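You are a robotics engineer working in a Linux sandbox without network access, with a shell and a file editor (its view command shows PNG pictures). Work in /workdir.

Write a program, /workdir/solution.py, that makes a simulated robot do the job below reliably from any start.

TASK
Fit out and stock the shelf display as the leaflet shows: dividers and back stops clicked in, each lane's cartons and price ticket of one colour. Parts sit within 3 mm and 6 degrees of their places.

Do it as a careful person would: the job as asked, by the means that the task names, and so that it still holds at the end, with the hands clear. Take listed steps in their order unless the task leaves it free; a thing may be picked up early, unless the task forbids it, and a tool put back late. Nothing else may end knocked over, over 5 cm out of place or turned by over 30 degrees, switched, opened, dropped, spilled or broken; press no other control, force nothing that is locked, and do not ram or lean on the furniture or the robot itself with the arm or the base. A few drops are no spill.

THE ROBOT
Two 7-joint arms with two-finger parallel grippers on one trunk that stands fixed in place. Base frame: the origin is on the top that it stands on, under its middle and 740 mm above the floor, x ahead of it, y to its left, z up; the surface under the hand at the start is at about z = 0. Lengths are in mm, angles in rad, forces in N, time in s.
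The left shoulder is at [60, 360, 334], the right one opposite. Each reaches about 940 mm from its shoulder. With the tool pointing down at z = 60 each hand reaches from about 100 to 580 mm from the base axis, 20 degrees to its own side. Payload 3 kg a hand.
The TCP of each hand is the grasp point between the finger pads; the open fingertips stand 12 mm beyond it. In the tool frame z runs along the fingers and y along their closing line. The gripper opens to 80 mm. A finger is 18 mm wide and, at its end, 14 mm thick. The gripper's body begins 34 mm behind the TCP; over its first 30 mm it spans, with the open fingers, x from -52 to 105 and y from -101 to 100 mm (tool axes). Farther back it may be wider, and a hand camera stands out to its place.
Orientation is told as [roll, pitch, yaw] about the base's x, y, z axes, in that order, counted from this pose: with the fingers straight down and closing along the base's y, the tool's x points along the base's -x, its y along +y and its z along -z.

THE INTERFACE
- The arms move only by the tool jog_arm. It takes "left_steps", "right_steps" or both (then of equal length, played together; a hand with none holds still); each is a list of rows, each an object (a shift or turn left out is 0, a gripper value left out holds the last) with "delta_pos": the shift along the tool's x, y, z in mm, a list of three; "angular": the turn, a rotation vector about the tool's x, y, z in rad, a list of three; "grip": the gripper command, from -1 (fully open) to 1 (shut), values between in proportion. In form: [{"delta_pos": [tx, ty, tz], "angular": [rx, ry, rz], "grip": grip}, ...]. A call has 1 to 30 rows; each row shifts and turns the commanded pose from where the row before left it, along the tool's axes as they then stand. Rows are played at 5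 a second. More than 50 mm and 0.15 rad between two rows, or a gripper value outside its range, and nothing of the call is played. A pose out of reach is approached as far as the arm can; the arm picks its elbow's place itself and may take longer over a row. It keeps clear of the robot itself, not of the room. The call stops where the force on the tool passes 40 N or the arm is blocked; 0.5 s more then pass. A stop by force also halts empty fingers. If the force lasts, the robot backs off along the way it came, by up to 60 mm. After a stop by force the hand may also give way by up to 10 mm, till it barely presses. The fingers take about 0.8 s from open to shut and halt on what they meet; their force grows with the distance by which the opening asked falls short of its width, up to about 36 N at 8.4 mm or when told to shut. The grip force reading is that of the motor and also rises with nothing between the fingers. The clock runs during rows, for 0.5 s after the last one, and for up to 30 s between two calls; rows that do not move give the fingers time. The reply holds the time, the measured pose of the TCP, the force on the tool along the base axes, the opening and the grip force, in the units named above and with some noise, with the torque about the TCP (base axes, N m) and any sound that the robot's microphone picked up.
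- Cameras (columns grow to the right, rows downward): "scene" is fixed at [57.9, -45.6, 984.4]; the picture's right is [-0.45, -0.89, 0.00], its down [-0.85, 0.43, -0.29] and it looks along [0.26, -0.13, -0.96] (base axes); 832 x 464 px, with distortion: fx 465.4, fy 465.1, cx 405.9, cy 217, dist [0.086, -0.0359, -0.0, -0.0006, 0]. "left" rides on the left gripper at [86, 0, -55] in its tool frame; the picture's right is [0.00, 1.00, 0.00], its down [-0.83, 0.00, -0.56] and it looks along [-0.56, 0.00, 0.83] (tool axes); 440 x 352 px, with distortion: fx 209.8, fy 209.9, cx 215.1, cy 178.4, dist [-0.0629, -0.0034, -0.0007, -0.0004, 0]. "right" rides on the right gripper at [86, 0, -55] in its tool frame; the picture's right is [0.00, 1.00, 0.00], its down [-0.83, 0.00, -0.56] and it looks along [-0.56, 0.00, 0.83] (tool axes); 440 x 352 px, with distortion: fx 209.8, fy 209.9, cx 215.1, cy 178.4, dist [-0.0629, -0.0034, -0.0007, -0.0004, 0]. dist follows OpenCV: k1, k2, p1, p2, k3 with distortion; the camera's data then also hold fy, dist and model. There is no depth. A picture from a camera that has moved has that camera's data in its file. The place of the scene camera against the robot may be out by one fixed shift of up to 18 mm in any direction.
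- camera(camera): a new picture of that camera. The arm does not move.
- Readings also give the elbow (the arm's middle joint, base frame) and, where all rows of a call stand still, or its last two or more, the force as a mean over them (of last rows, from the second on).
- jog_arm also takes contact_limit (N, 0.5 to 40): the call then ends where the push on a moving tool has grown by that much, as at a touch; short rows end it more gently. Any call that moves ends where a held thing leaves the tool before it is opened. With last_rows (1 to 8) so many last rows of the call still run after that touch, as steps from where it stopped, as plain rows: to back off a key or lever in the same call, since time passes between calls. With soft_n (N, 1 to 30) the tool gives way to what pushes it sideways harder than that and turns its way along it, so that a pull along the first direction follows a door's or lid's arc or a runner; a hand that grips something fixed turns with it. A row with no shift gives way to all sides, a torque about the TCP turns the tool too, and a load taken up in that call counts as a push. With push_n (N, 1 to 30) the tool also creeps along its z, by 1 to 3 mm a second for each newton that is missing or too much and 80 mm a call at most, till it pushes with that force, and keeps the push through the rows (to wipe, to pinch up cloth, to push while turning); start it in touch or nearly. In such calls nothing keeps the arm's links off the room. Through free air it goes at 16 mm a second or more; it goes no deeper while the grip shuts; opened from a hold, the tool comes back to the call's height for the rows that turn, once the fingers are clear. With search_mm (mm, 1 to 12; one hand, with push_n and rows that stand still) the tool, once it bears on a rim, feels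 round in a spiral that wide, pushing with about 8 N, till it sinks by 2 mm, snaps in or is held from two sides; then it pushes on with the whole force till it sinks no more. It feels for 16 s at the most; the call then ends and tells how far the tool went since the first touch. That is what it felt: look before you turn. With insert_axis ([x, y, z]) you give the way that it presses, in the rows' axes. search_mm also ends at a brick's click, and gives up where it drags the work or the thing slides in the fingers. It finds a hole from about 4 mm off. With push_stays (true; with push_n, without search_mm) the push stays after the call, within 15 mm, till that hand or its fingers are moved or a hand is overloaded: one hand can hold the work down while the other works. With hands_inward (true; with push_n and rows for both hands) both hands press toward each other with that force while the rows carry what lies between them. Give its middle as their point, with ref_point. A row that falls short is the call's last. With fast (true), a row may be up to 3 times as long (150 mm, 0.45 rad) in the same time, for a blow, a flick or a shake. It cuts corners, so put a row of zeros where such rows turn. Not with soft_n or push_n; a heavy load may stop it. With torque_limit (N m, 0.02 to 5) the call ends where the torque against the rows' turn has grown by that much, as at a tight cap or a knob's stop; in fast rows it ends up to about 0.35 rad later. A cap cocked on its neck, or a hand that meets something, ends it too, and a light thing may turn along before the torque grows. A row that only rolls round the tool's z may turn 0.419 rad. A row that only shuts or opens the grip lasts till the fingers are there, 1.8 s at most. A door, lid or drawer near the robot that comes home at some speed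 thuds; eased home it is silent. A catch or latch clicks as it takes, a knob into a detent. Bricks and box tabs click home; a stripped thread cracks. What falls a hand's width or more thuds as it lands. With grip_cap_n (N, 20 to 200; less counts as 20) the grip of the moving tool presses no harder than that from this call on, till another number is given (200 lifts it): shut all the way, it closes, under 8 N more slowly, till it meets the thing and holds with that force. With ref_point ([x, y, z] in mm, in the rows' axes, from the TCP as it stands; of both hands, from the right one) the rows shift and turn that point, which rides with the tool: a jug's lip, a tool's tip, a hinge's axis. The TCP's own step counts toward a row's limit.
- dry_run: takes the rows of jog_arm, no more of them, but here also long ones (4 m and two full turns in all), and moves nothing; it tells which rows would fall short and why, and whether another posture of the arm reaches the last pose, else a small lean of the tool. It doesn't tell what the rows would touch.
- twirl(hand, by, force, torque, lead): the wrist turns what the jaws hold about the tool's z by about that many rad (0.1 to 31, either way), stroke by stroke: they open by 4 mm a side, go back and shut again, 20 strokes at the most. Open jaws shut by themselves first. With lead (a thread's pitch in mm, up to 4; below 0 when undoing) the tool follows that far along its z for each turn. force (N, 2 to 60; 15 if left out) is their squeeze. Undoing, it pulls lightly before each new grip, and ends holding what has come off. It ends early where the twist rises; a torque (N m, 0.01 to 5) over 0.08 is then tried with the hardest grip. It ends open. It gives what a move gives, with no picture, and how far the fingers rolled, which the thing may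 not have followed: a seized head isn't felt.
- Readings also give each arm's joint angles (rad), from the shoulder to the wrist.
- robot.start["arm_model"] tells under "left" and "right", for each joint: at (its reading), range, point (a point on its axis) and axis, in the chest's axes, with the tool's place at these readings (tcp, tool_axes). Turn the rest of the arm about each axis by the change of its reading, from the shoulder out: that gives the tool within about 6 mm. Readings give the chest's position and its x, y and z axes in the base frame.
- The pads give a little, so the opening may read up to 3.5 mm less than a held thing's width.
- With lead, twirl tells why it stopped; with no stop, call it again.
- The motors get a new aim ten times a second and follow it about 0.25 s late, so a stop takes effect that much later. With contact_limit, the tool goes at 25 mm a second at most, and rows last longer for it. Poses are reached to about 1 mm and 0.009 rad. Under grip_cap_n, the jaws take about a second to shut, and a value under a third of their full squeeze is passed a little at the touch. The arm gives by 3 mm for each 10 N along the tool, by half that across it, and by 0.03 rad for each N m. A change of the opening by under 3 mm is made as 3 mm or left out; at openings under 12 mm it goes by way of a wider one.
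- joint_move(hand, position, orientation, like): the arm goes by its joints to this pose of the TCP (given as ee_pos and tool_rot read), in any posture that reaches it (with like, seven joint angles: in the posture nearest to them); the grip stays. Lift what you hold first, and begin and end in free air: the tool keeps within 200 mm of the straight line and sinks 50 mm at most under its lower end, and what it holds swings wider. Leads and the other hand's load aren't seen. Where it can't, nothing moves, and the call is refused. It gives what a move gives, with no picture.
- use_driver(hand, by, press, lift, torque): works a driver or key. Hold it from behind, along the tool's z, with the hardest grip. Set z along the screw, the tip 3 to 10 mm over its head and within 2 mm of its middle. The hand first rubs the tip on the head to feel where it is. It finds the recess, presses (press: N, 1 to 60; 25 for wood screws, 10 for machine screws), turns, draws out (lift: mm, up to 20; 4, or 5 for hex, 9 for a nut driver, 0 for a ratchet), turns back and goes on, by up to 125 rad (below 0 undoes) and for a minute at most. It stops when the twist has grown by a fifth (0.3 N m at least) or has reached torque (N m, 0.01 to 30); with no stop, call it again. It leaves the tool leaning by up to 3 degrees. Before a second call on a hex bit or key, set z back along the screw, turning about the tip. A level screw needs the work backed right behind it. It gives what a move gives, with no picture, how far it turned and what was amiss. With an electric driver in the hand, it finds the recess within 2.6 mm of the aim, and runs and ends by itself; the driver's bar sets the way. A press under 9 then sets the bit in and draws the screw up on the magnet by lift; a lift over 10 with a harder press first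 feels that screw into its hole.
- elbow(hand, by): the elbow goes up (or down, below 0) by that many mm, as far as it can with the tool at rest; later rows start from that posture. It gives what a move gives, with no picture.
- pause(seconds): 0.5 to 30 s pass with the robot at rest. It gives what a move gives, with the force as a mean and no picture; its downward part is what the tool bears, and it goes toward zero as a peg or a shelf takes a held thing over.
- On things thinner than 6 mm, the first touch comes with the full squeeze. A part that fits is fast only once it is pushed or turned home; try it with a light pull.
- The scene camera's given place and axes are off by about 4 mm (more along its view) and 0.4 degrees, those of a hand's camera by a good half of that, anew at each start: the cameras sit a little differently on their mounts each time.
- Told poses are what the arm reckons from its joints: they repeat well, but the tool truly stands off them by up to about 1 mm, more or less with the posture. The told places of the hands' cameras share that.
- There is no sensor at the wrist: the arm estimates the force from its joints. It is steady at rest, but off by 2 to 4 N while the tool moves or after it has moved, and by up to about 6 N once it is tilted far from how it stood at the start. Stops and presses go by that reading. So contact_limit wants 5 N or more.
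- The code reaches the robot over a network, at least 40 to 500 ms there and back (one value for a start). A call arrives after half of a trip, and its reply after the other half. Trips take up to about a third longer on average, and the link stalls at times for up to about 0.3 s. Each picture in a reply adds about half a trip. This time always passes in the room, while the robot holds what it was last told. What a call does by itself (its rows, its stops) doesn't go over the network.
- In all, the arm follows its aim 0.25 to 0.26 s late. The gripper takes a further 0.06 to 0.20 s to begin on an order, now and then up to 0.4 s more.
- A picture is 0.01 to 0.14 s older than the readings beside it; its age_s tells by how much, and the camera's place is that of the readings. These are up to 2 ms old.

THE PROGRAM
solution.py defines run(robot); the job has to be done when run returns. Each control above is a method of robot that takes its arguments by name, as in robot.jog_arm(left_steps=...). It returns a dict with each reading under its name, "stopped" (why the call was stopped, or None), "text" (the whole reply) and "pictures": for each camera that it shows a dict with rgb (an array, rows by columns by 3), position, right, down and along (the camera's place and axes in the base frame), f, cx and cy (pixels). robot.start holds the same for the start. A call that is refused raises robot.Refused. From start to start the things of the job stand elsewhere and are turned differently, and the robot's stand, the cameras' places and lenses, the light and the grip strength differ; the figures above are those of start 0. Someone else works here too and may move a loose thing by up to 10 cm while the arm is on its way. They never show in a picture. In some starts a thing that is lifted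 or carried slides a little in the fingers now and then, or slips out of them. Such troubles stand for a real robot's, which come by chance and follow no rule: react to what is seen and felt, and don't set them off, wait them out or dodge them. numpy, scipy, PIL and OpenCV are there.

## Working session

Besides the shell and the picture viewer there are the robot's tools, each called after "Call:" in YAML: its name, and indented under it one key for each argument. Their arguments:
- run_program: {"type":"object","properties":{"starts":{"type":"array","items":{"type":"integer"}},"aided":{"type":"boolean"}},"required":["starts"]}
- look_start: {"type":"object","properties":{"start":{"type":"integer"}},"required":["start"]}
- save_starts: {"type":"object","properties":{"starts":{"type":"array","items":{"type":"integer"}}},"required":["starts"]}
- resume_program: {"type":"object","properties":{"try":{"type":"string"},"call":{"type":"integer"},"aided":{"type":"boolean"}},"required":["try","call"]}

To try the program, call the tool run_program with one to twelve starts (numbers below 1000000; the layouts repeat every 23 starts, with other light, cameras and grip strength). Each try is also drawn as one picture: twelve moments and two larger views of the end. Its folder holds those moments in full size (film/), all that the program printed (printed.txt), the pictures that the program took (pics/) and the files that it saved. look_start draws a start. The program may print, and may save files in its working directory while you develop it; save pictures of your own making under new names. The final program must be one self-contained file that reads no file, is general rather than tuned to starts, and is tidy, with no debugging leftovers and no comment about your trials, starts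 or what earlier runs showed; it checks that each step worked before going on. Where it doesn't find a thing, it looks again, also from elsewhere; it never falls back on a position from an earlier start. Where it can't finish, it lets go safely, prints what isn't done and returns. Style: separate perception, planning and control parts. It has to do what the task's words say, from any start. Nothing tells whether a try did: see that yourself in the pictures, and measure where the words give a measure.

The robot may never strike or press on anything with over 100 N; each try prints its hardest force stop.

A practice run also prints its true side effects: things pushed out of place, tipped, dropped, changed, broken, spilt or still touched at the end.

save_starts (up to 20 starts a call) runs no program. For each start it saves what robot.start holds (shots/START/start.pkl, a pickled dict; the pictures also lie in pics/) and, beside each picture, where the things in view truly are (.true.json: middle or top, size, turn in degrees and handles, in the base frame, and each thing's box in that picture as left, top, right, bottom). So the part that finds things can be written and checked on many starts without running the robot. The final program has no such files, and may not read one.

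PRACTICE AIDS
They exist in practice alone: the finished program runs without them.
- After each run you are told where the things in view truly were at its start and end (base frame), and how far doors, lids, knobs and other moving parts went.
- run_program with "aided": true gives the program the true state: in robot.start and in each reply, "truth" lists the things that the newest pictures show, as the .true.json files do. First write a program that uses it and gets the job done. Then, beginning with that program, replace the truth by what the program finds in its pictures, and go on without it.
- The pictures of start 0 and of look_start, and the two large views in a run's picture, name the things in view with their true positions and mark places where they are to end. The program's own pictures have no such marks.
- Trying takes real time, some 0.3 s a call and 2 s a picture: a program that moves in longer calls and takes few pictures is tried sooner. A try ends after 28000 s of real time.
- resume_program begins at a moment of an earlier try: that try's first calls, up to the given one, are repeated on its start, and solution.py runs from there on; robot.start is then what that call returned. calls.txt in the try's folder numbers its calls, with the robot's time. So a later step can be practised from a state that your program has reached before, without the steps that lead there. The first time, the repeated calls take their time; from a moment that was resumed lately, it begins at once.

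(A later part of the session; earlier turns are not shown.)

```bash
cd /workdir; cat dev/load.py; cat dev/trace.py | head -120
```

```text
import glob,pickle,sys,time,json
_src=''.join(open(f).read() for f in sorted(glob.glob('/workdir/src/*.py')))
open('/tmp/_all.py','w').write(_src)
exec(compile(_src,'/tmp/_all.py','exec'))
np.set_printoptions(precision=2,suppress=True,linewidth=170)
def rundir(run): return glob.glob(f'/workdir/runs/{run:03d}_*')[0] if isinstance(run,int) else f'/workdir/runs/{run[0]:03d}_start{run[1]}'
def log(run): return pickle.load(open(rundir(run)+'/log.pkl','rb'))
def startof(run): return int(rundir(run).split('start')[-1].split('_')[0])
def shots(run):
    S=pickle.load(open(rundir(run)+'/shots.pkl','rb'))
    for s in S:
        if s['rgb'].ndim<3: s['rgb']=cv2.imdecode(s['rgb'],1)
    return S
def start(s): return pickle.load(open(f'/workdir/shots/{s}/start.pkl','rb'))
def toolof(rd,h): return pose(rd[h+'_ee_pos'],Rotation.from_euler('xyz',rd[h+'_tool_rot']).as_matrix()@TOOL_DOWN)
class _R: pass
def rigof(st):
    r=_R(); r.start=st; return Rig(r)
def viewsof(run,calib=True,S=None,ncal=10):
    S=shots(run) if S is None else S
    if isinstance(run,int) and run<10: g=rigof(start(startof(run)))
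    else: g=rigof({**S[0]['read'],'pictures':{'left':S[0],'right':S[1]}})
    V=[]
    for s in S:
        if s['cam']=='scene': continue
        g.reply=s['read']; v=g.view(s['cam'],s); v.truth=s['truth']; v.tag=s.get('tag'); v.call=s.get('call'); V.append(v)
    if calib:
        for h in HANDS:
            W=[v for v in V[:ncal] if v.hand==h and v.opening>60]
            if W: g.mount[h]=rough_mount(W[0],g.told_mount[h])
        g.mount=calibrate([v for v in V[:ncal] if v.opening>60],g.mount,[])
        for v in V: v.mount_at(g.mount[v.hand])
    return g,V
def save(ims,cols,name='/tmp/v.png'):
    ims=list(ims)
    H=max(i.shape[0] for i in ims);W=max(i.shape[1] for i in ims)
    ims=[np.pad(i,((0,H-i.shape[0]),(0,W-i.shape[1]),(0,0))) for i in ims]
    while len(ims)%cols: ims.append(np.zeros_like(ims[0]))
    cv2.imwrite(name,np.vstack([np.hstack(ims[i:i+cols]) for i in range(0,len(ims),cols)])[:,:,::-1])
def draw(v,trs=(),sc=3,crop=None,gain=1.3,text=None):
    im=cv2.resize((np.clip(v.rgb/255*gain,0,1)**.8*255).astype(np.uint8),None,fx=sc,fy=sc,interpolation=cv2.INTER_CUBIC)
    for t in trs:
        for p,m in zip(t.pixel,t.matched()):
            cv2.circle(im,tuple(np.round(((p+.5)*sc-.5)*16).astype(int)),16 if sc>1.5 else 8,(0,255,0) if m>.4 else (255,0,0),-1,cv2.LINE_AA,4)
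    if crop: im=im[int(max(crop[2],0)*sc):int(crop[3]*sc),int(max(crop[0],0)*sc):int(crop[1]*sc)]
    im=np.ascontiguousarray(im[::-1,::-1])
    if text is not None: cv2.putText(im,str(text),(4,16),0,.5,(255,255,0),1,cv2.LINE_AA)
    return im
def P(T): return None if T is None else np.array([*T[:3,3],np.degrees(yaw_of(T)),np.degrees(np.arccos(min(T[2,2],1)))]).round(1)
def D(T): return np.array([*T[:3,3],*np.degrees(rotvec_of(T[:3,:3]))]).round(2)
def layout(n):
    d=pickle.load(open(f'/workdir/dev/lay/{n}.pkl','rb')); W=Workplace(); K={k.name:k for k in (DIVIDER,STOP,FENCE,CARTON,TICKET,HEADER)}
    W.__dict__.update(_boards(d)); W.parts=[Part(K[k],c,T) for k,c,T in d['parts']]; return W
def _boards(d):
    d=dict(d); B={b.name:b for b in (BASE,RACK,TRAY)}
    if 'boards' in d:
        for k in ('boards','homes'): d[k]={B[n]:T for n,T in d[k].items()}
    else:
        d['boards']={b:d.pop(n) for n,b in B.items()}; d['homes']=dict(d['boards']); d.pop('base_home',None)
    return d
def filled(W,seats):
    for seat in seats:
        W=W.without(W.candidates(seat)[:1]); W.parts.append(Part(seat.kind,seat.colour(W.lanes),W.base@seat.pose,seat))
    return W
KINDS={k.name:k for k in (DIVIDER,STOP,FENCE,CARTON,TICKET,HEADER)}
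def states(run): return pickle.load(open(rundir(run)+'/states.pkl','rb'))
def placeof(state):
    W=Workplace(); d=_boards(state['place'])
    for key in('parts','lost'): d[key]=[Part(KINDS[k],c,T,None if s is None else SEATS[s]) for k,c,T,s in d[key]]
    W.__dict__.update(d); return W
class Run:
    """lazy views of a traced run, by call number"""
    def __init__(s,run):
        s.S=pickle.load(open(rundir(run)+'/shots.pkl','rb')); s.st=states(run); s.by={x['call']:x for x in s.S[2:]}
        a=[dict(x,rgb=cv2.imdecode(x['rgb'],1)) for x in s.S[:2]]
        s.rig=rigof({**a[0]['read'],'pictures':{'left':a[0],'right':a[1]}}); s.rig.mount=s.st[min(s.st)]['mount']; s.first=a
        s.trace=open(rundir(run)+'/trace.txt').read().split('\n')
    def view(s,call):
        x=s.by[call]; s.rig.reply=x['read']; v=s.rig.view(x['cam'],dict(x,rgb=cv2.imdecode(x['rgb'],1))); v.truth=x['truth']; v.call=call; return v
    def calls(s,a,b): return [c for c in s.by if a<=c<=b]
    def place(s,call): return placeof(s.st[max(k for k in s.st if k<=call)])
def truepose(t,kind): return pose(np.array(t['centre'])-kind.middle,rot_z(np.radians(t['yaw'])))
def overlay(v,part,where,others=Boxes(),**k):
    return draw(v,[Traces(v,part.edges.at(where),others+part.kind.boxes.at(where),3)],**k)
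TN={'divider':'divider','back stop':'stop','fence':'fence','carton':'carton','ticket':'ticket','header':'header'}
def case(name):
    d=pickle.load(open(f'/workdir/dev/cases/{name}.pkl','rb'))
    a=[dict(x,rgb=cv2.imdecode(x['rgb'],1)) for x in d['first']]
    rig=rigof({**a[0]['read'],'pictures':{'left':a[0],'right':a[1]}}); rig.mount=d['state']['mount']; V=[]
    for x in d['shots']:
        rig.reply=x['read']; v=rig.view(x['cam'],dict(x,rgb=cv2.imdecode(x['rgb'],1))); v.call=x['call']; V.append(v)
    W=placeof(d['state']); odd=[]
    for t in d['truth'].values():
        ks=[k for k,v in TN.items() if v in t['name']]
        if ks and t['centre'][2]<130 and min([np.linalg.norm(p.middle()-t['centre']) for p in W.parts if p.kind.name==ks[0]] or [999])>6: odd.append((KINDS[ks[0]],np.array(t['centre']),t['tilt'],t['yaw']))
    return W,V,d['point'],odd,list(d['truth'].values())
def cropat(v,pt,r=45,sc=3,trs=(),text=None):
    c=np.clip(v.pixels(np.array(pt,float)),r,np.array(v.rgb.shape[1::-1])-r).astype(int)
    return draw(v,trs,sc=sc,crop=(c[0]-r,c[0]+r,c[1]-r,c[1]+r),text=text)


# ---- development tracing (not part of the final program) ----
import pickle as _pk
def _P(T): return np.array([*T[:3,3],np.degrees(yaw_of(T)),np.degrees(np.arccos(min(T[2,2],1)))]).round(1)
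def _D(T): return np.array([*T[:3,3],*np.degrees(rotvec_of(T[:3,:3]))]).round(1)
_LOG=open('trace.txt','w'); _J=[None]; _STATES={}
def note(*a):
    r=_J[0].rig.robot if _J[0] else None
    print(f"{r.n:4d} {r.last['t']:6.1f}" if r else '',*a,file=_LOG,flush=True)
_KINDS={k.name:k for k in (DIVIDER,STOP,FENCE,CARTON,TICKET,HEADER)}
_TN={'divider':'divider','back stop':'stop','fence':'fence','carton':'carton','ticket':'ticket','header':'header'}
def _truth(part,where,reach=150):
    T=[t for t in (_J[0].rig.robot.truth or []) if _TN.get(part.kind.name,'base') in t['name']]
    m=apply(where,part.kind.middle)
    if not T: return ''
    t=min(T,key=lambda t:np.linalg.norm(np.array(t['centre'])-m)); d=np.array(t['centre'])-m
    if np.linalg.norm(d)>reach: return ''
    dy=(t['yaw']-np.degrees(yaw_of(where))+90)%180-90
    return f"| true {d.round(1)} dyaw {dy:.0f} tilt {t.get('tilt')}/{np.degrees(np.arccos(min(where[2,2],1))):.0f}"
def _wrap(cls,name,after=None,before=None):
    f=getattr(cls,name)
    def g(self,*a,**k):
        m=before(self,*a,**k) if before else None
        r=f(self,*a,**k)
        if after: after(self,m,r,*a,**k)
        return r
    setattr(cls,name,g)
def _acc(a): return f"{a.hand} c{a.cost:.1f} w{a.grasp.width:.0f} o{a.opening:.1f} tip{apply(a.grasp.tool,(0,0,12)).round(0)} lean{np.degrees(np.arccos(min(1,-a.tools[-1][2,2]))):.0f} n{len(a.tools)} h{a.height:.0f} q{a.joints[0].round(1)}"
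def _state():
    j=_J[0]; d=dict(j.place.__dict__)
    for key in('parts','lost'): d[key]=[(p.kind.name,p.colour,p.pose,SEATS.index(p.seat) if p.seat else None) for p in d[key]]
    for key in('boards','homes'): d[key]={b.name:T for b,T in d[key].items()}
    _STATES[j.rig.robot.n]=dict(place=d,mount=j.rig.mount); _pk.dump(_STATES,open('states.pkl','wb'))
def _carry(self,c,*a):
    _state(); TAG[0]=c.source.part.name
    note(f"CARRY {c.source.part.name} {_P(c.source.where)} -> {_P(c.target.where)} {'seat' if c.target.seat else 'rest'} {'HANDOVER' if c.handover else ''} cost {c.cost:.1f}\n      take {_acc(c.take)}\n      leave {_acc(c.leave)}")
_wrap(Handler,'carry',before=_carry); _wrap(Handler,'drag',before=_carry); _wrap(Handler,'rake',before=_carry)
_wrap(Job,'__init__',after=lambda s,m,r,*a:_J.__setitem__(0,s))
_wrap(Job,'look_again',before=lambda s,p,*a:(_state(),note('LOOK AGAIN',p.round(),[q.name for q in s.place.lost])))
_wrap(Job,"search",before=lambda s,p:(_state(),note("SEARCH",[q.name for q in s.place.lost])))
_wrap(Watch,"update",before=lambda s,v,p:(_state(),note("  UPDATE",len(v),p.round())))
_wrap(Job,'survey',after=lambda s,m,r:note('SURVEYED',s.place.lanes,len(s.place.parts),_P(s.place.base)))
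_wrap(Watch,'locate',before=lambda s,p,*a,**k:p.pose,after=lambda s,m,r,p,v,doubt,*a,**k:(doubt!=4.0 or r.is_gone()) and p in s.place.parts and not _QUIET[0] and note(f"  locate{doubt:.0f}{'F' if k.get('free') else ''} {p.name} {_P(m)[:2]} {_D(inverse(m)@r.pose)} m{r.match:.2f} n{r.seen} t{r.tint:.1f} v{len(v)}",_truth(p,r.pose)))
_QUIET=[0]
def _rev(s,m,r,p,v,*a):
    _QUIET[0]=0
    if p in s.place.parts and (len(v)==1 or r.match<.5 or differ(p.kind,p.pose,r.pose,1.5,.04)): note(f"  review {p.name}{'*'*bool(p.seat)} {_P(p.pose)[:2]} {_D(inverse(p.pose)@r.pose)} m{r.match:.2f} n{r.seen} t{r.tint:.1f} v{len(v)}",_truth(p,r.pose))
_wrap(Watch,'review',before=lambda *a:_QUIET.__setitem__(0,1),after=_rev)
_wrap(Watch,'_find_board',after=lambda s,m,r,b,*a:note('  FIND',b.name,None if r is None else _P(r),_LAST[0]))
_wrap(Watch,'locate_board',before=lambda s,b,*a:s.place.boards[b],after=lambda s,m,r,b,*a:note('  '+b.name,None if r is None else _D(inverse(m)@r),_LAST[0]))
_wrap(Watch,'locate_held',after=lambda s,m,r,p,h,v,*a:note('  held',_D(r@inverse(h)),_LAST[1:],_truth(p,v.tool@r)))
_wrap(Watch,'locate_offered',after=lambda s,m,r,p,w,*a:note('  offered',_D(inverse(w)@r),_LAST[0],_truth(p,r)))
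_wrap(Watch,'update',before=lambda s,*a:{p:(p.pose,p.seat,p in s.place.lost) for p in s.place.parts+s.place.lost},after=lambda s,m,r,*a:[note('  CHANGED',p.name,_P(p.pose),'lost' if p in s.place.lost else 'unseated' if o[1] and not p.seat else '',_truth(p,p.pose)) for p,o in m.items() if (p in s.place.lost)!=o[2] or p.seat is not o[1] or differ(p.kind,p.pose,o[0],3,.1)])
_wrap(Watch,'surprises',after=lambda s,m,r,*a:r and note('  SURPRISE',np.round(r).tolist()))
_wrap(Handler,'leave',before=lambda s,st,a:s.arms.hold.tries and note('  RELEAVE',_P(st.where),_acc(a)))
_wrap(Setback,'__init__',after=lambda s,m,r,*a:(note('SETBACK',a[0]),_SB.append(a[0])))
_fit=fit; _LAST=['','']
def fit(*a,**k):
    r=_fit(*a,**k); _LAST[:]=[f'm{r.match:.2f} n{r.seen}',*_LAST[1:][-3:],round(float(r.match),2)]; return r
_GOAL=[None]
_wrap(Handler,'_insert',before=lambda s,t,st:_GOAL.__setitem__(0,(t[-1],st)),after=lambda s,m,r,*a:_GOAL.__setitem__(0,None))
def _jog(s,m,r,h,*a,**k):
    st=(s.reply['stopped'] or '').replace('stopped in ','').replace('the force on the tool changed by as much as was asked; the commanded pose now lies on the row\'s line, as far along as the tool got','touch')
    extra=[x for x in s.reply['text'].split('chest axes')[-1].split('\n')[1:] if x.startswith('heard')]
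    if _GOAL[0]:
        g,station=_GOAL[0]; e=station.where[:3,:3].T@(s.tool(h)[:3,3]-g[:3,3])
        if e[2]<station.rim+3 or st: note('   ins',e.round(1),s.force(h),{x:y for x,y in k.items() if x in('push_n','search_mm')} or '',st,extra or '')
    elif st or extra: note('   jog',s.tool(h)[:3,3],s.force(h),st,extra or '')
_wrap(Rig,'jog',after=_jog)
_wrap(Rig,'set_fingers',after=lambda s,m,r,h,o,**k:(o==0 or s.reply['stopped']) and note('  shut',s.opening(h),s.reply[h+'_gripper_force'],s.force(h),s.reply['stopped'] or ''))
_print=print
def print(*a,**k):
    if 'file' in k: return _print(*a,**k)
    if str(a[0]).startswith('Not done'): _LEFT.append(a[0])
    if not isinstance(a[0],Setback): note('PRINT',*a)
_LEFT=[]; _SB=[]
class _Cap(Exception): pass
def _att(s,*a):
    if len(_SB)>_CAP[0]: raise _Cap()
_CAP=[30]
_wrap(Job,'attempt',before=_att)
def restore(job,state):
    d=dict(state['place'])
    for key in('parts','lost'): d[key]=[Part(_KINDS[k],c,T,None if s is None else SEATS[s]) for k,c,T,s in d[key]]
    for key in('boards','homes'): d[key]={b:d[key][b.name] for b in (BASE,RACK,TRAY)}
    job.place.__dict__.update(d); job.rig.mount=state['mount']
```

```bash
cd /workdir; cat > /tmp/a.py <<'E'
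exec(open('dev/load.py').read())
R=Run((39,35)); W=R.place(30)
for p in W.parts:
    if p.kind is CARTON: print(p.name,P(p.pose))
W0=layout(12)
for p in W0.parts:
    if p.kind is CARTON: print('lay',p.name,P(p.pose))
print(W.right,W0.right)
W=R.place(608)
p=[q for q in W.parts if q.name=='orange ticket'][0]
V=[R.view(c) for c in R.calls(591,608)]
W2=R.place(615); p2=[q for q in W2.parts if q.name=='orange ticket'][0]
ims=[]
for wh in (None,p.pose,p2.pose):
  for v in V+[R.view(615)]:
    o=W.things([p])
    ims.append(cropat(v,p.middle(),r=32,sc=4,trs=[] if wh is None else [Traces(v,p.edges.at(wh),o+p.kind.boxes.at(wh),3)],text=v.call))
save(ims,4)
E
python3 /tmp/a.py
```

```text
blue carton [ 149.7 -442.6    0.   132.2    0. ]
blue carton [ 574.2 -279.3    0.   104.     0. ]
orange carton [152.3 -81.4   0.    4.1   0. ]
orange carton [ 380.2 -461.2    0.    36.9    0. ]
green carton [ 409.8 -370.     0.   100.5    0. ]
green carton [ 464.5 -219.2    0.   143.6    0. ]
lay blue carton [ 148.8 -442.     0.   132.     0. ]
lay blue carton [ 572.5 -279.3    0.   103.4    0. ]
lay orange carton [151.1 -81.5   0.    4.3   0. ]
lay orange carton [ 379.1 -460.7    0.    37.8    0. ]
lay green carton [ 408.3 -369.7    0.   100.1    0. ]
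lay green carton [ 463.6 -219.5    0.   144.4    0. ]
-592.0 -588.0
```

View /tmp/v.png

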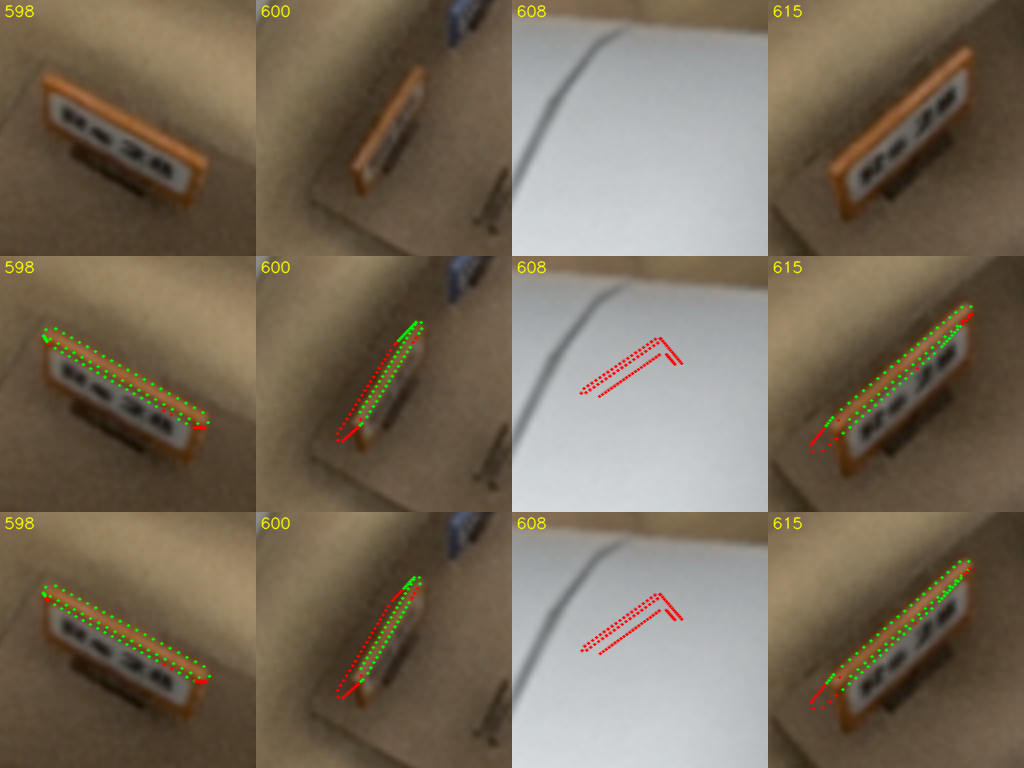

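```bash
cd /workdir; cat src/c_edges.py
```

```text
# =============================================================================
# PERCEPTION: pictures, and fitting edge models to them
# =============================================================================

# Cues say how the inside of an edge differs from its outside, as weights on log R, G, B; the fourth number says
# how much an edge counts that differs in some other way.
CUE = {"dark": (-0.33, -0.34, -0.33, 0), "light": (0.33, 0.34, 0.33, 0), "grey": (-1.0, 0.0, 1.0, 0),
       "white": (-0.3, 0.3, 0.9, 0), "shaded": (-0.3, 0.3, 0.9, 0.8), "purple": (0.5, -1.5, 1.0, 0),
       "blue": (-1.0, 0.0, 1.0, 0), "green": (-1.0, 1.4, -0.4, 0), "orange": (1.5, -1.0, -0.5, 0),
       "yellow": (0.2, 0.8, -1.0, 0)}
PROFILE_STEP = 0.5
ENOUGH_EDGES = 30
PALM_SLOPE = 0.71  # in a hand's picture the palm begins this many focal lengths below the centre


class Edges:
    """Points on a model's edges, with the normals of the two faces that meet there.

    An edge is looked for where it is the model's outline; a crease also where it borders a face that looks up.
    The edge of something printed has opposite normals, like that of a sheet."""

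    FIELDS = ("point", "along", "first", "second", "cue", "crease")

    def __init__(self, point, along, first, second, cue, crease):
        self.point, self.along, self.first, self.second = point, along, first, second
        self.cue, self.crease = cue, crease

    @staticmethod
    def line(a, b, first, second, cue, step=2.5, crease=False, inset=1.0):
        a, b = np.array(a, float), np.array(b, float)
        length = np.linalg.norm(b - a)
        count = max(1, int(round(length / step)))
        share = (inset + (np.arange(count) + 0.5) / count * (length - 2 * inset)) / length
        same = [np.tile(np.asarray(v, float), (count, 1)) for v in (unit(b - a), unit(first), unit(second), CUE[cue])]
        return Edges(a + share[:, None] * (b - a), *same, np.full(count, crease))

    @staticmethod
    def prism(profile, half_width, cue, step=2.5):
        """A counter-clockwise (y, z) profile drawn out along x."""
        profile = np.array(profile, float)
        sides = np.roll(profile, -1, 0) - profile
        normals = unit(np.stack([0 * sides[:, 0], sides[:, 1], -sides[:, 0]], 1))
        lines = []
        for k, (corner, side, normal) in enumerate(zip(profile, sides, normals)):
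            found = [([x, *corner], [x, *(corner + side)], normal, x * X) for x in (-half_width, half_width)]
            if normals[k - 1] @ normal < 0.9 and np.cross(normals[k - 1], normal)[0] > 0:
                found.append(([-half_width, *corner], [half_width, *corner], normal, normals[k - 1]))
            lines += [Edges.line(*entry, cue, step, crease=True) for entry in found]
        return Edges.joined(lines)

    @staticmethod
    def joined(sets):
        sets = list(sets)
        return Edges(*(np.concatenate([getattr(s, key) for s in sets]) for key in Edges.FIELDS))

    def __len__(self):
        return len(self.point)

    def __add__(self, other):
        return Edges.joined([self, other])

    def __getitem__(self, which):
        return Edges(*(getattr(self, key)[which] for key in Edges.FIELDS))

    def at(self, where):
        turn = where[:3, :3].T
        return Edges(apply(where, self.point), self.along @ turn, self.first @ turn, self.second @ turn,
                     self.cue, self.crease)


def ramp(value, low, high):
    return np.clip((value - low) / (high - low), 0, 1)


# How well a pixel fits each colour: u = log(R/G), v = log(B/G), light is measured against the bench's.
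WOOD = np.array([0.19, -0.30])
COLOURS = {
    "wood": lambda u, v, light: ramp(np.hypot(u - WOOD[0], v - WOOD[1]), 0.2, 0.12),
    "blue": lambda u, v, light: ramp(v + 0.3 * u, 0.08, 0.22) * ramp(u + 0.25 * v, 0.14, 0.04),
    "purple": lambda u, v, light: ramp(v + u, 0.25, 0.45) * ramp(u, -0.02, 0.08) * ramp(v, 0.05, 0.2),
    "green": lambda u, v, light: ramp(u, 0.1, -0.12) * ramp(v, -0.1, -0.22) * ramp(v + u, -0.85, -0.7) ** (u > -0.2),
    "yellow": lambda u, v, light: ramp(v, -0.65, -0.95) * ramp(u, -0.2, -0.05) * ramp(u, 0.36, 0.26),
    "orange": lambda u, v, light: ramp(u, 0.28, 0.39) * ramp(v, -0.28, -0.4),
    "grey": lambda u, v, light: ramp(np.hypot(u + 0.06, v - 0.06), 0.3, 0.2),
    "white": lambda u, v, light: ramp(np.hypot(u, v), 0.22, 0.12) * ramp(light, 0.6, 0.95),
}


class View:
    """A hand camera's picture, with the camera's pose and how the robot stood."""

    def __init__(self, picture, hand=None, opening=FULL_OPENING, joints=None):
        self.rgb = np.ascontiguousarray(picture["rgb"])
        self.smooth = cv2.GaussianBlur(self.rgb.astype(np.float32), (0, 0), 0.6)
        left, _, right = np.linalg.svd(np.array([picture["right"], picture["down"], picture["along"]], float).T)
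        self.camera = pose(picture["position"], left @ right)
        self.focal = np.array([picture["f"], picture.get("fy", picture["f"])], float)
        self.centre = np.array([picture["cx"], picture["cy"]], float)
        self.lens = np.array(picture.get("dist", np.zeros(5)), float)
        self.hand, self.opening, self.joints, self.tool = hand, opening, joints, None
        self.depth = np.full(self.rgb.shape[:2], np.inf, np.float32)
        self._tints, self._shares, self._votes = None, {}, {}

    @property
    def eye(self):
        return self.camera[:3, 3]

    def pixels(self, points):
        """Where points appear; those behind the camera or far outside its field land outside the picture."""
        local = (np.asarray(points, float) - self.eye) @ self.camera[:3, :3]
        flat = local[..., :2] / np.maximum(local[..., 2:], 1.0)
        x, y = flat[..., 0], flat[..., 1]
        r2 = np.minimum(x * x + y * y, 2.2)
        k1, k2, p1, p2, k3 = self.lens
        tangential = np.stack([2 * p1 * x * y + p2 * (r2 + 2 * x * x), p1 * (r2 + 2 * y * y) + 2 * p2 * x * y], -1)
        radial = 1 + k1 * r2 + k2 * r2 ** 2 + k3 * r2 ** 3
        return (flat * radial[..., None] + tangential * (r2 < 2.2)[..., None]) * self.focal + self.centre

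    def at_height(self, pixels, z):
        """The points at height z that the pixels show."""
        pixels = np.asarray(pixels, float)
        flat = cv2.undistortPointsIter(((pixels - self.centre) / self.focal).reshape(-1, 1, 2), np.eye(3), self.lens,
                                       None, None, (cv2.TERM_CRITERIA_COUNT, 20, 0)).reshape(pixels.shape)
        rays = np.concatenate([flat, np.ones(flat.shape[:-1] + (1,))], -1) @ self.camera[:3, :3].T
        return self.eye + rays * (z - self.eye[2]) / np.minimum(rays[..., 2:], -1e-3)

    def paint(self, image, outline, value=1.0, origin=(0, 0)):
        """Fills the convex hull of some points in an image whose first pixel is the picture's `origin`."""
        corners = np.clip(self.pixels(outline) - origin, -3000, 3000)
        hull = cv2.convexHull(np.round(corners * 8).astype(np.int32))
        cv2.fillConvexPoly(image, hull, float(value), cv2.LINE_8, 3)

    def mount_at(self, mount):
        """Sets the camera on its tool, and notes how far it sees before the robot is in its way."""
        self.camera = self.tool @ mount
        shapes = list(finger_boxes(self.opening).grown(0.7).at(self.tool).corners())
        circle = rot_z(np.arange(12) * np.pi / 6)[:, :, 0]
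        for hand in HANDS:
            beyond = SPHERE_LINK < (HAND_LINK - 1 if hand == self.hand else HAND_LINK + 1)
            for middle, radius in zip(sphere_places(hand, self.joints[hand])[beyond], SPHERES[beyond, 3]):
                across = np.linalg.svd((middle - self.eye)[None])[2][[1, 2, 0]]
                shapes.append(middle + 1.1 * radius * circle @ across)
        self.depth[:] = np.inf
        for distance, shape in sorted(((np.linalg.norm(s.mean(0) - self.eye), s) for s in shapes), key=lambda e: -e[0]):
            if ((shape - self.eye) @ self.camera[:3, 2]).min() > 5:
                self.paint(self.depth, shape, distance)
        self.depth[int(self.centre[1] + PALM_SLOPE * self.focal[1]):] = 0

    def without(self, boxes):
        """The same view with these boxes blanked out."""
        blanked = copy.copy(self)
        blanked.depth = self.depth.copy()
        for outline in boxes.corners():
            if ((outline - self.eye) @ self.camera[:3, 2]).min() > 5:
                self.paint(blanked.depth, outline, 0.0)
        return blanked

    def shows(self, points, others=None, border=3):
        """Which points lie in the picture, hidden neither by the robot nor by the other boxes."""
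        pixels = self.pixels(points)
        seen = ((pixels > border) & (pixels < np.array(self.rgb.shape[1::-1]) - 1 - border)).all(-1)
        seen &= (points - self.eye) @ self.camera[:3, 2] > 15
        column, row = np.round(pixels[seen]).astype(int).T
        seen[seen] = np.linalg.norm(points[seen] - self.eye, axis=-1) < self.depth[row, column]
        if others is not None:
            seen[seen] = ~others.blocks(self.eye, points[seen])
        return seen

    def share(self, colour):
        """For each pixel how well it fits a colour, once the picture is balanced on the bench's wood."""
        if self._tints is None:
            log = np.log(self.smooth + 6)
            tint, light = log[..., ::2] - log[..., 1:2], self.smooth[..., 1]
            some, wood = tint[::3, ::3], WOOD
            for _ in range(3):
                near = np.linalg.norm(some - wood, axis=-1) < 0.15
                wood = (some[near].sum(0) + 300 * WOOD) / (near.sum() + 300)
            tint = tint + (WOOD - wood).astype(np.float32)
            self._tints = tint[..., 0], tint[..., 1], light / np.median(np.append(light[::3, ::3][near], 90))
        if colour not in self._shares:
            self._shares[colour] = COLOURS[colour](*self._tints).astype(np.float32)
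        return self._shares[colour]

    def votes(self, colour):
        """For each pixel: 1 for the colour and for print within it, -1 for the bench, little for the rest."""
        if colour not in self._votes:
            share, wood = cv2.morphologyEx(self.share(colour), cv2.MORPH_CLOSE, np.ones((5, 5))), self.share("wood")
            outlines, _ = cv2.findContours((share > 0.5).astype(np.uint8), cv2.RETR_EXTERNAL, cv2.CHAIN_APPROX_SIMPLE)
            share = np.maximum(share, cv2.drawContours(np.zeros_like(share), outlines, -1, 1.0, -1) * (1 - wood))
            self._votes[colour] = share - (1 - share) * (0.25 + 0.75 * wood)
        return self._votes[colour] * np.isinf(self.depth)

    def share_at(self, colour, points):
        return sampled(self.share(colour), self.pixels(points))


def sampled(image, pixels, how=cv2.INTER_LINEAR):
    grid = np.asarray(pixels, np.float32).reshape(-1, pixels.shape[-2], 2)
    found = cv2.remap(image, grid[..., 0], grid[..., 1], how, borderMode=cv2.BORDER_REPLICATE)
    return found.reshape(pixels.shape[:-1] + image.shape[2:])


class Traces:
    """How strongly a picture shows an edge across each visible point of a model, at each offset in pixels."""

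    def __init__(self, view, edges, others=None, reach=6.0):
        to_eye = unit(view.eye - edges.point)
        facing = np.stack([(edges.first * to_eye).sum(1), (edges.second * to_eye).sum(1)], 1)
        is_printed = (edges.first * edges.second).sum(1) < -0.99
        outline = (facing.max(1) > np.where(is_printed, 0.3, 0.03)) & (facing.min(1) < 0)
        upward = np.stack([edges.first[:, 2], edges.second[:, 2]], 1)
        crease = edges.crease & (facing.min(1) >= 0) & (upward.max(1) > 0.45)
        self.index = np.nonzero(outline | crease)[0]
        self.index = self.index[view.shows(edges.point[self.index], others)]
        edges, crease = edges[self.index], crease[self.index]
        first_shown = np.where(crease, upward[self.index].argmax(1), facing[self.index].argmax(1))[:, None] == 0
        self.view, self.point = view, edges.point
        self.offsets = np.arange(-reach, reach + 1e-6, PROFILE_STEP)
        self.pixel = view.pixels(edges.point)
        along = unit(view.pixels(edges.point + 0.3 * edges.along) - self.pixel)
        self.across = along[:, ::-1] * [1, -1]
        if not len(edges):
            self.strength = self.slope = np.zeros((0, len(self.offsets)))
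            return
        shown = np.where(first_shown, edges.first, edges.second)
        other = np.where(first_shown, edges.second, edges.first)
        inward = unit(shown * (shown * other).sum(1, keepdims=True) - other)
        side = ((view.pixels(edges.point + 0.3 * inward) - self.pixel) * self.across).sum(1)
        self.across *= np.where(side > 0, -1.0, 1.0)[:, None]

        wide = np.arange(-reach - 1.5, reach + 1.5 + 1e-6, PROFILE_STEP)
        line = self.pixel[:, None] + wide[None, :, None] * self.across[:, None]
        profile = sum(sampled(view.smooth, line + k * along[:, None], cv2.INTER_CUBIC) for k in (-1.2, 0, 1.2)) / 3
        self.slope = np.linalg.norm(profile[:, 4:-2] - profile[:, 2:-4], axis=-1)
        contrast = self.slope / (np.linalg.norm(profile[:, 3:-3], axis=-1) + 40)
        log = np.log(np.maximum(profile, 0) + 12)
        agrees = ((log[:, :-6] - log[:, 6:]) * edges.cue[:, None, :3]).sum(-1)
        same_hue = crease & (np.abs(edges.cue[:, :3].sum(1)) < 0.1)
        gate = np.clip(agrees / 0.14, np.maximum(0.5 * same_hue, edges.cue[:, 3])[:, None], 1)
        self.strength = gate * contrast ** 2 / (contrast ** 2 + 0.05 ** 2)

    def __len__(self):
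        return len(self.index)

    def nearest(self, spread):
        """Offset and strength of the best edge near each point."""
        slope, rows = self.slope, np.arange(len(self))
        peak = np.zeros(slope.shape, bool)
        peak[:, 1:-1] = (slope[:, 1:-1] >= slope[:, :-2]) & (slope[:, 1:-1] > slope[:, 2:])
        merit = peak * self.strength * np.sqrt(slope) * np.exp(-0.5 * (self.offsets / spread) ** 2)
        k = np.clip(merit.argmax(1), 1, slope.shape[1] - 2)
        low, middle, high = slope[rows, k - 1], slope[rows, k], slope[rows, k + 1]
        nudge = np.clip(0.5 * (low - high) / np.minimum(low - 2 * middle + high, -1e-6), -0.5, 0.5)
        return self.offsets[k] + nudge * PROFILE_STEP, self.strength[rows, k] * peak[rows, k]

    def merit(self, offsets):
        """The summed strength for each row of offsets."""
        blurred = cv2.GaussianBlur(self.strength, (7, 1), 1.5) if len(self) else self.strength
        column = np.clip(np.round((offsets - self.offsets[0]) / PROFILE_STEP).astype(int) + 1, 0, len(self.offsets) + 1)
        return np.pad(blurred, ((0, 0), (1, 1)))[np.arange(len(self)), column].sum(-1)

    def matched(self, tolerance=1.0):
        offset, strength = self.nearest(tolerance)
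        return strength * np.exp(-0.5 * (offset / tolerance) ** 2)

    def sensitivity(self, pivot):
        """Pixels across the edge for each mm of shift and each rad of turn about the pivot: shape (points, 6)."""
        shift = np.stack([((self.view.pixels(self.point + 0.1 * axis) - self.pixel) * self.across).sum(1) / 0.1
                          for axis in np.eye(3)], 1)
        return np.hstack([shift, np.cross(self.point - pivot, shift)])


def robust_weights(offset, strength, spread):
    return strength / (1 + (offset / (0.6 * spread)) ** 2) ** 2


def moved(where, change, pivot=None):
    """The pose after a shift and a turn (six numbers, base axes) about a pivot."""
    pivot = where[:3, 3] if pivot is None else pivot
    return pose(pivot + change[:3]) @ pose(turn=rot_of(change[3:])) @ pose(-pivot) @ where


FLAT_MOVES = np.eye(6)[[0, 1, 5]]
LEVEL_MOVES = np.eye(6)[[0, 1, 5, 2]]
ALL_MOVES = np.eye(6)[[0, 1, 5, 2, 3, 4]]


@dataclass
class Fit:
    """A fitted pose, the share of the model's edges that the pictures bear out, and how many were in view."""
    pose: np.ndarray
    match: float
    seen: int

    def beats(self, other, lead):
        """Whether it matches better by this lead, and not merely by hiding edges."""
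        return self.seen >= ENOUGH_EDGES and self.match * min(self.seen / max(other.seen, 1), 1) >= other.match + lead


def fit(edges, body, guess, views, doubt, moves=FLAT_MOVES, others=Boxes(), pivot=None):
    """Moves a model till its edges lie on the pictures'; `doubt` is how far the guess may be off along each move."""
    doubt, amount = np.array(doubt, float), np.zeros(len(moves))
    pivot = apply(guess, edges.point.mean(0)) if pivot is None else pivot
    views = [view for view in views if view.shows(apply(guess, edges.point[::7])).any()]

    def traced(reach):
        where = moved(guess, amount @ moves, pivot)
        placed, blocking = edges.at(where), others + body.at(where)
        for view in views:
            traces = Traces(view, placed, blocking, reach(view))
            yield traces, traces.sensitivity(pivot + (amount @ moves)[:3]) @ moves.T

    if not views:
        return Fit(guess, 0.0, 0)
    found = list(traced(lambda view: np.ceil(3 + 1.5 * doubt[0] * view.focal[0] / np.linalg.norm(pivot - view.eye))))
    slopes = np.vstack([slope for _, slope in found] + [np.zeros(len(moves))])
    steps = np.clip(np.ceil(doubt * np.percentile(np.abs(slopes), 80, axis=0) / 1.5), 1, 9).astype(int)
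    trials = grid_of(*[np.linspace(-1, 1, 2 * n + 1) if k < 3 else [0.0] for k, n in enumerate(steps)])
    merit = sum(traces.merit((trials * doubt) @ slope.T) for traces, slope in found)
    amount = trials[(merit * (1 - 0.06 * (trials ** 2).sum(1))).argmax()] * doubt
    for spread in (2.5, 1.8, 1.2, 1.0):
        square, pull = np.diag(4 / doubt ** 2), -4 * amount / doubt ** 2
        for traces, slope in traced(lambda view: 5):
            offset, strength = traces.nearest(spread)
            weight = robust_weights(offset, strength, spread)
            square, pull = square + slope.T @ (slope * weight[:, None]), pull + slope.T @ (weight * offset)
        amount += np.linalg.solve(square, pull)
    matched = np.concatenate([traces.matched() for traces, _ in traced(lambda view: 3)])
    return Fit(moved(guess, amount @ moves, pivot), matched.sum() / max(len(matched), 10), len(matched))
```

```bash
cd /workdir; cat src/b_robot.py; cat > /tmp/a.py <<'E'
exec(open('dev/load.py').read())
R=Run((39,35))
ims=[]
for c in (598,608,615):
    v=R.view(c); im=v.rgb.copy(); m=np.isfinite(v.depth); e=cv2.morphologyEx(m.astype(np.uint8),cv2.MORPH_GRADIENT,np.ones((2,2)))>0
    im[m]=im[m]*0.7+np.array([60,0,0]); im[e]=(255,0,0); ims.append(im); print(c,v.hand,v.eye)
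save(ims,3)
E
python3 /tmp/a.py
```

```text
# =============================================================================
# THE ROBOT'S BODY: kinematics and shape
# =============================================================================

HANDS = ("left", "right")
SHOULDER = {"left": np.array([60.0, 360.0, 334.0]), "right": np.array([60.0, -360.0, 334.0])}
JOINT_SIGN = {"left": np.array([-1.0, 1, -1, 1, -1, 1, -1]), "right": np.ones(7)}
MIRROR = {"left": np.array([1.0, -1, 1]), "right": np.ones(3)}
JOINT_LOW = np.array([-2.862, -1.728, -2.862, 0.105, -2.862, -0.576, -3.648])
JOINT_HIGH = np.array([2.862, 1.728, 2.862, 3.037, 2.862, 2.7, 2.077])
UPPER_ARM = np.array([82.5, 0.0, 316.0])
FOREARM = np.array([-82.5, 0.0, 384.0])
WRIST_TO_TCP = np.array([-88.0, 0.0, 207.0])
FULL_OPENING = 80.0
FINGER_REACH = 12.0

# Spheres (x, y, z, radius) that wrap the right arm's links, in the frames of link_frames().
LINK_SPHERES = [
    [(0, 0, -300, 76), (0, 0, -240, 66), (-70, 30, -290, 72), (-70, -30, -290, 72)],
    [(0, -74, 0, 58), (0, -30, -10, 60), (0, -30, -65, 58), (0, -8, -120, 58), (0, 0, -170, 58)],
    [(0, 74, 0, 58), (0, 30, 10, 60), (0, 30, 65, 58), (0, 8, 120, 58), (0, 0, 170, 58)],
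    [(0, 0, 216, 58), (20, 10, 260, 58), (82, 60, 316, 54), (70, 20, 305, 56)],
    [(0, -20, 0, 56), (0, -60, 0, 54), (-45, -25, 35, 58), (-82, 0, 75, 58), (-82, 0, 120, 58)],
    [(0, 0, -220, 58), (0, 45, -180, 52), (0, 78, -135, 42), (0, 88, -95, 42), (0, 85, -50, 45), (0, 78, 0, 54)],
    [(0, 0, 0, 56), (-45, 0, 0, 54), (-88, 0, -42, 52), (-88, 0, 0, 50), (-88, 0, 40, 50)],
    [(0, 0, -130, 50), (0, 68, -125, 36), (0, -68, -125, 36)]
    + [(0, y, z, 38) for y in (-72, -24, 24, 72) for z in (-90, -60)]
    + [(55, 0, -95, 25), (86, 0, -62, 26), (0, 40, -12, 26), (0, -40, -12, 26)],
]
SPHERE_LINK = np.concatenate([[link] * len(spheres) for link, spheres in enumerate(LINK_SPHERES)])
SPHERES = np.concatenate(LINK_SPHERES).astype(float)
HAND_LINK = 7
TRUNK = (Boxes.spanning((-70, 77, -30, 30, 0, 106), (-45, 45, -45, 45, 0, 118))
         + Boxes.spanning((-30, 30, -25, 25, 0, 1200)).at(pose((0, 0, 100), rot_y(-0.22))))

# The robot keeps its hands off its trunk, and out of a drum round each arm's foot.
FOOT_ROOM = TRUNK + Boxes.joined(
    Boxes.spanning((-103, 103, -20, 20, 0, 150)).at(flat_pose(*SHOULDER[hand][:2], k * np.pi / 8))
    for hand in HANDS for k in range(8))

PALM = Boxes.spanning((-23, 23, -103, 103, -50, -34), (-31, 31, -103, 103, -112, -50), (-53, -30, -19, 19, -81, -43),
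                      (74, 108, -14, 14, -81, -48), (28, 80, -8, 8, -100, -68), (-48, 48, -92, 92, -160, -112))


# A finger's lengths from its tip on: half its width, its near and far side from the pad's face, and its span along z.
FINGER = ((9, 0, 14.5, (9, 12)), (9, 0, 15.8, (4.5, 9)), (9, 0, 17.5, (-3, 4.5)), (9.5, 6, 19.3, (-9, -3)),
          (10, 10, 24, (-16, -9)), (11, 4, 28, (-34, -16)))
PAD_POINTS = grid_of(np.arange(-8.5, 9), [0.0], np.arange(-2.5, 12))  # one to a square mm


def finger_boxes(opening):
    inner = opening / 2
    return Boxes.spanning(*[(-half, half, side * (inner + near), side * (inner + far), *span) for side in (-1, 1)
                            for half, near, far, span in FINGER])


def hand_boxes(opening):
    return PALM + finger_boxes(opening)


def link_frames(hand, joints):
    """(origin, axes) of the foot and the seven links, for one posture or an array of them."""
    q = np.asarray(joints, float) * JOINT_SIGN[hand]
    shoulder = np.broadcast_to(SHOULDER[hand], q.shape[:-1] + (3,))
    r1 = rot_z(q[..., 0])
    r2 = r1 @ rot_y(q[..., 1])
    r3 = r2 @ rot_z(q[..., 2])
    r4 = r3 @ rot_y(q[..., 3])
    r5 = r4 @ rot_z(q[..., 4])
    r6 = r5 @ rot_y(q[..., 5])
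    elbow = shoulder + r3 @ UPPER_ARM
    wrist = elbow + r4 @ FOREARM
    return [(shoulder, rot_z(0 * q[..., 0])), (shoulder, r1), (shoulder, r2), (shoulder, r3), (elbow, r4),
            (wrist, r5), (wrist, r6), (wrist + r6 @ WRIST_TO_TCP, r6 @ rot_z(q[..., 6]))]


def tool_pose(hand, joints):
    return pose(*link_frames(hand, joints)[HAND_LINK])


def sphere_places(hand, joints, load=None):
    """Middles of the arm's spheres, followed by those of the load (given in the tool's frame)."""
    frames = link_frames(hand, joints)
    local = [SPHERES[SPHERE_LINK == link, :3] * MIRROR[hand] for link in range(len(frames))]
    if load is not None:
        local[HAND_LINK] = np.vstack([local[HAND_LINK], load[:, :3]])
    return np.concatenate([origin[..., None, :] + points @ np.swapaxes(axes, -1, -2)
                           for (origin, axes), points in zip(frames, local)], -2)


def postures(hand, tool, count=72, margin=0.06):
    """All postures that reach the tool pose, sampled along the last joint."""
    sign = JOINT_SIGN[hand]
    q7 = np.linspace(JOINT_LOW[6] + margin + 1e-6, JOINT_HIGH[6] - margin - 1e-6, count) * sign[6]
    r6 = tool[:3, :3] @ rot_z(-q7)
    wrist = tool[:3, 3] - SHOULDER[hand] - r6 @ WRIST_TO_TCP
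    upper, fore = np.linalg.norm(UPPER_ARM), np.linalg.norm(FOREARM)
    cosine = ((wrist ** 2).sum(1) - upper ** 2 - fore ** 2) / (2 * upper * fore)
    q4 = np.arccos(np.clip(cosine, -1, 1)) + np.arcsin(UPPER_ARM[0] / upper) - np.arcsin(FOREARM[0] / fore)
    from_forearm = -(FOREARM + rot_y(-q4) @ UPPER_ARM)
    from_wrist = -np.einsum("nji,nj->ni", r6, wrist)
    ratio = from_forearm[:, 2] / np.hypot(from_wrist[:, 0], from_wrist[:, 2])
    possible = (cosine < 0.985) & (np.abs(ratio) < 1)
    found = []
    for wrist_side in (1, -1):
        q6 = wrap(wrist_side * np.arccos(np.clip(ratio, -1, 1)) - np.arctan2(from_wrist[:, 0], from_wrist[:, 2]))
        turned = np.einsum("nij,nj->ni", rot_y(q6), from_wrist)
        q5 = wrap(np.arctan2(from_forearm[:, 1], from_forearm[:, 0]) - np.arctan2(turned[:, 1], turned[:, 0]))
        r3 = r6 @ rot_y(-q6) @ rot_z(-q5) @ rot_y(-q4)
        for side in (1, -1):
            q1 = np.arctan2(side * r3[:, 1, 2], side * r3[:, 0, 2])
            q2 = side * np.arccos(np.clip(r3[:, 2, 2], -1, 1))
            q3 = np.arctan2(side * r3[:, 2, 1], -side * r3[:, 2, 0])
            q = np.stack([q1, q2, q3, q4, q5, q6, q7], 1) * sign
            found.append(q[possible & (limit_margin(q) >= margin)])
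    return np.vstack(found)


def limit_margin(joints):
    return np.minimum(joints - JOINT_LOW, JOINT_HIGH - joints).min(-1)


def jacobian(hand, frames):
    """Tool shift (in units of 300 mm) and turn for each joint's turn: shape (..., 6, 7)."""
    levers = np.stack([frames[HAND_LINK][0] - origin for origin, _ in frames[1:]], -1) / 300.0
    axes = np.stack([axes[..., :, 1 if k % 2 else 2] for k, (_, axes) in enumerate(frames[1:])], -1) * JOINT_SIGN[hand]
    return np.concatenate([np.cross(axes, levers, axis=-2), axes], -2)


def follow(hand, joints, tool, rounds=6):
    """The postures that reach a nearby tool pose with the least change, and whether they do."""
    joints = np.array(joints, float)
    for _ in range(rounds + 1):
        frames = link_frames(hand, joints)
        place, axes = frames[HAND_LINK]
        error = np.concatenate([(tool[:3, 3] - place) / 300.0, axial(tool[:3, :3] @ np.swapaxes(axes, -1, -2))], -1)
        if np.abs(error).max() < 1e-3:
            break
        jac = jacobian(hand, frames)
        square = jac @ np.swapaxes(jac, -1, -2) + 1e-4 * np.eye(6)
        joints += np.clip((np.swapaxes(jac, -1, -2) @ np.linalg.solve(square, error[..., None]))[..., 0], -0.4, 0.4)
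    return joints, np.abs(error).max(-1) < 3e-3
598 left [ 310.03 -346.3   251.9 ]
608 right [  61.61 -386.48  436.83]
615 left [ 299.87 -443.49  231.89]
```

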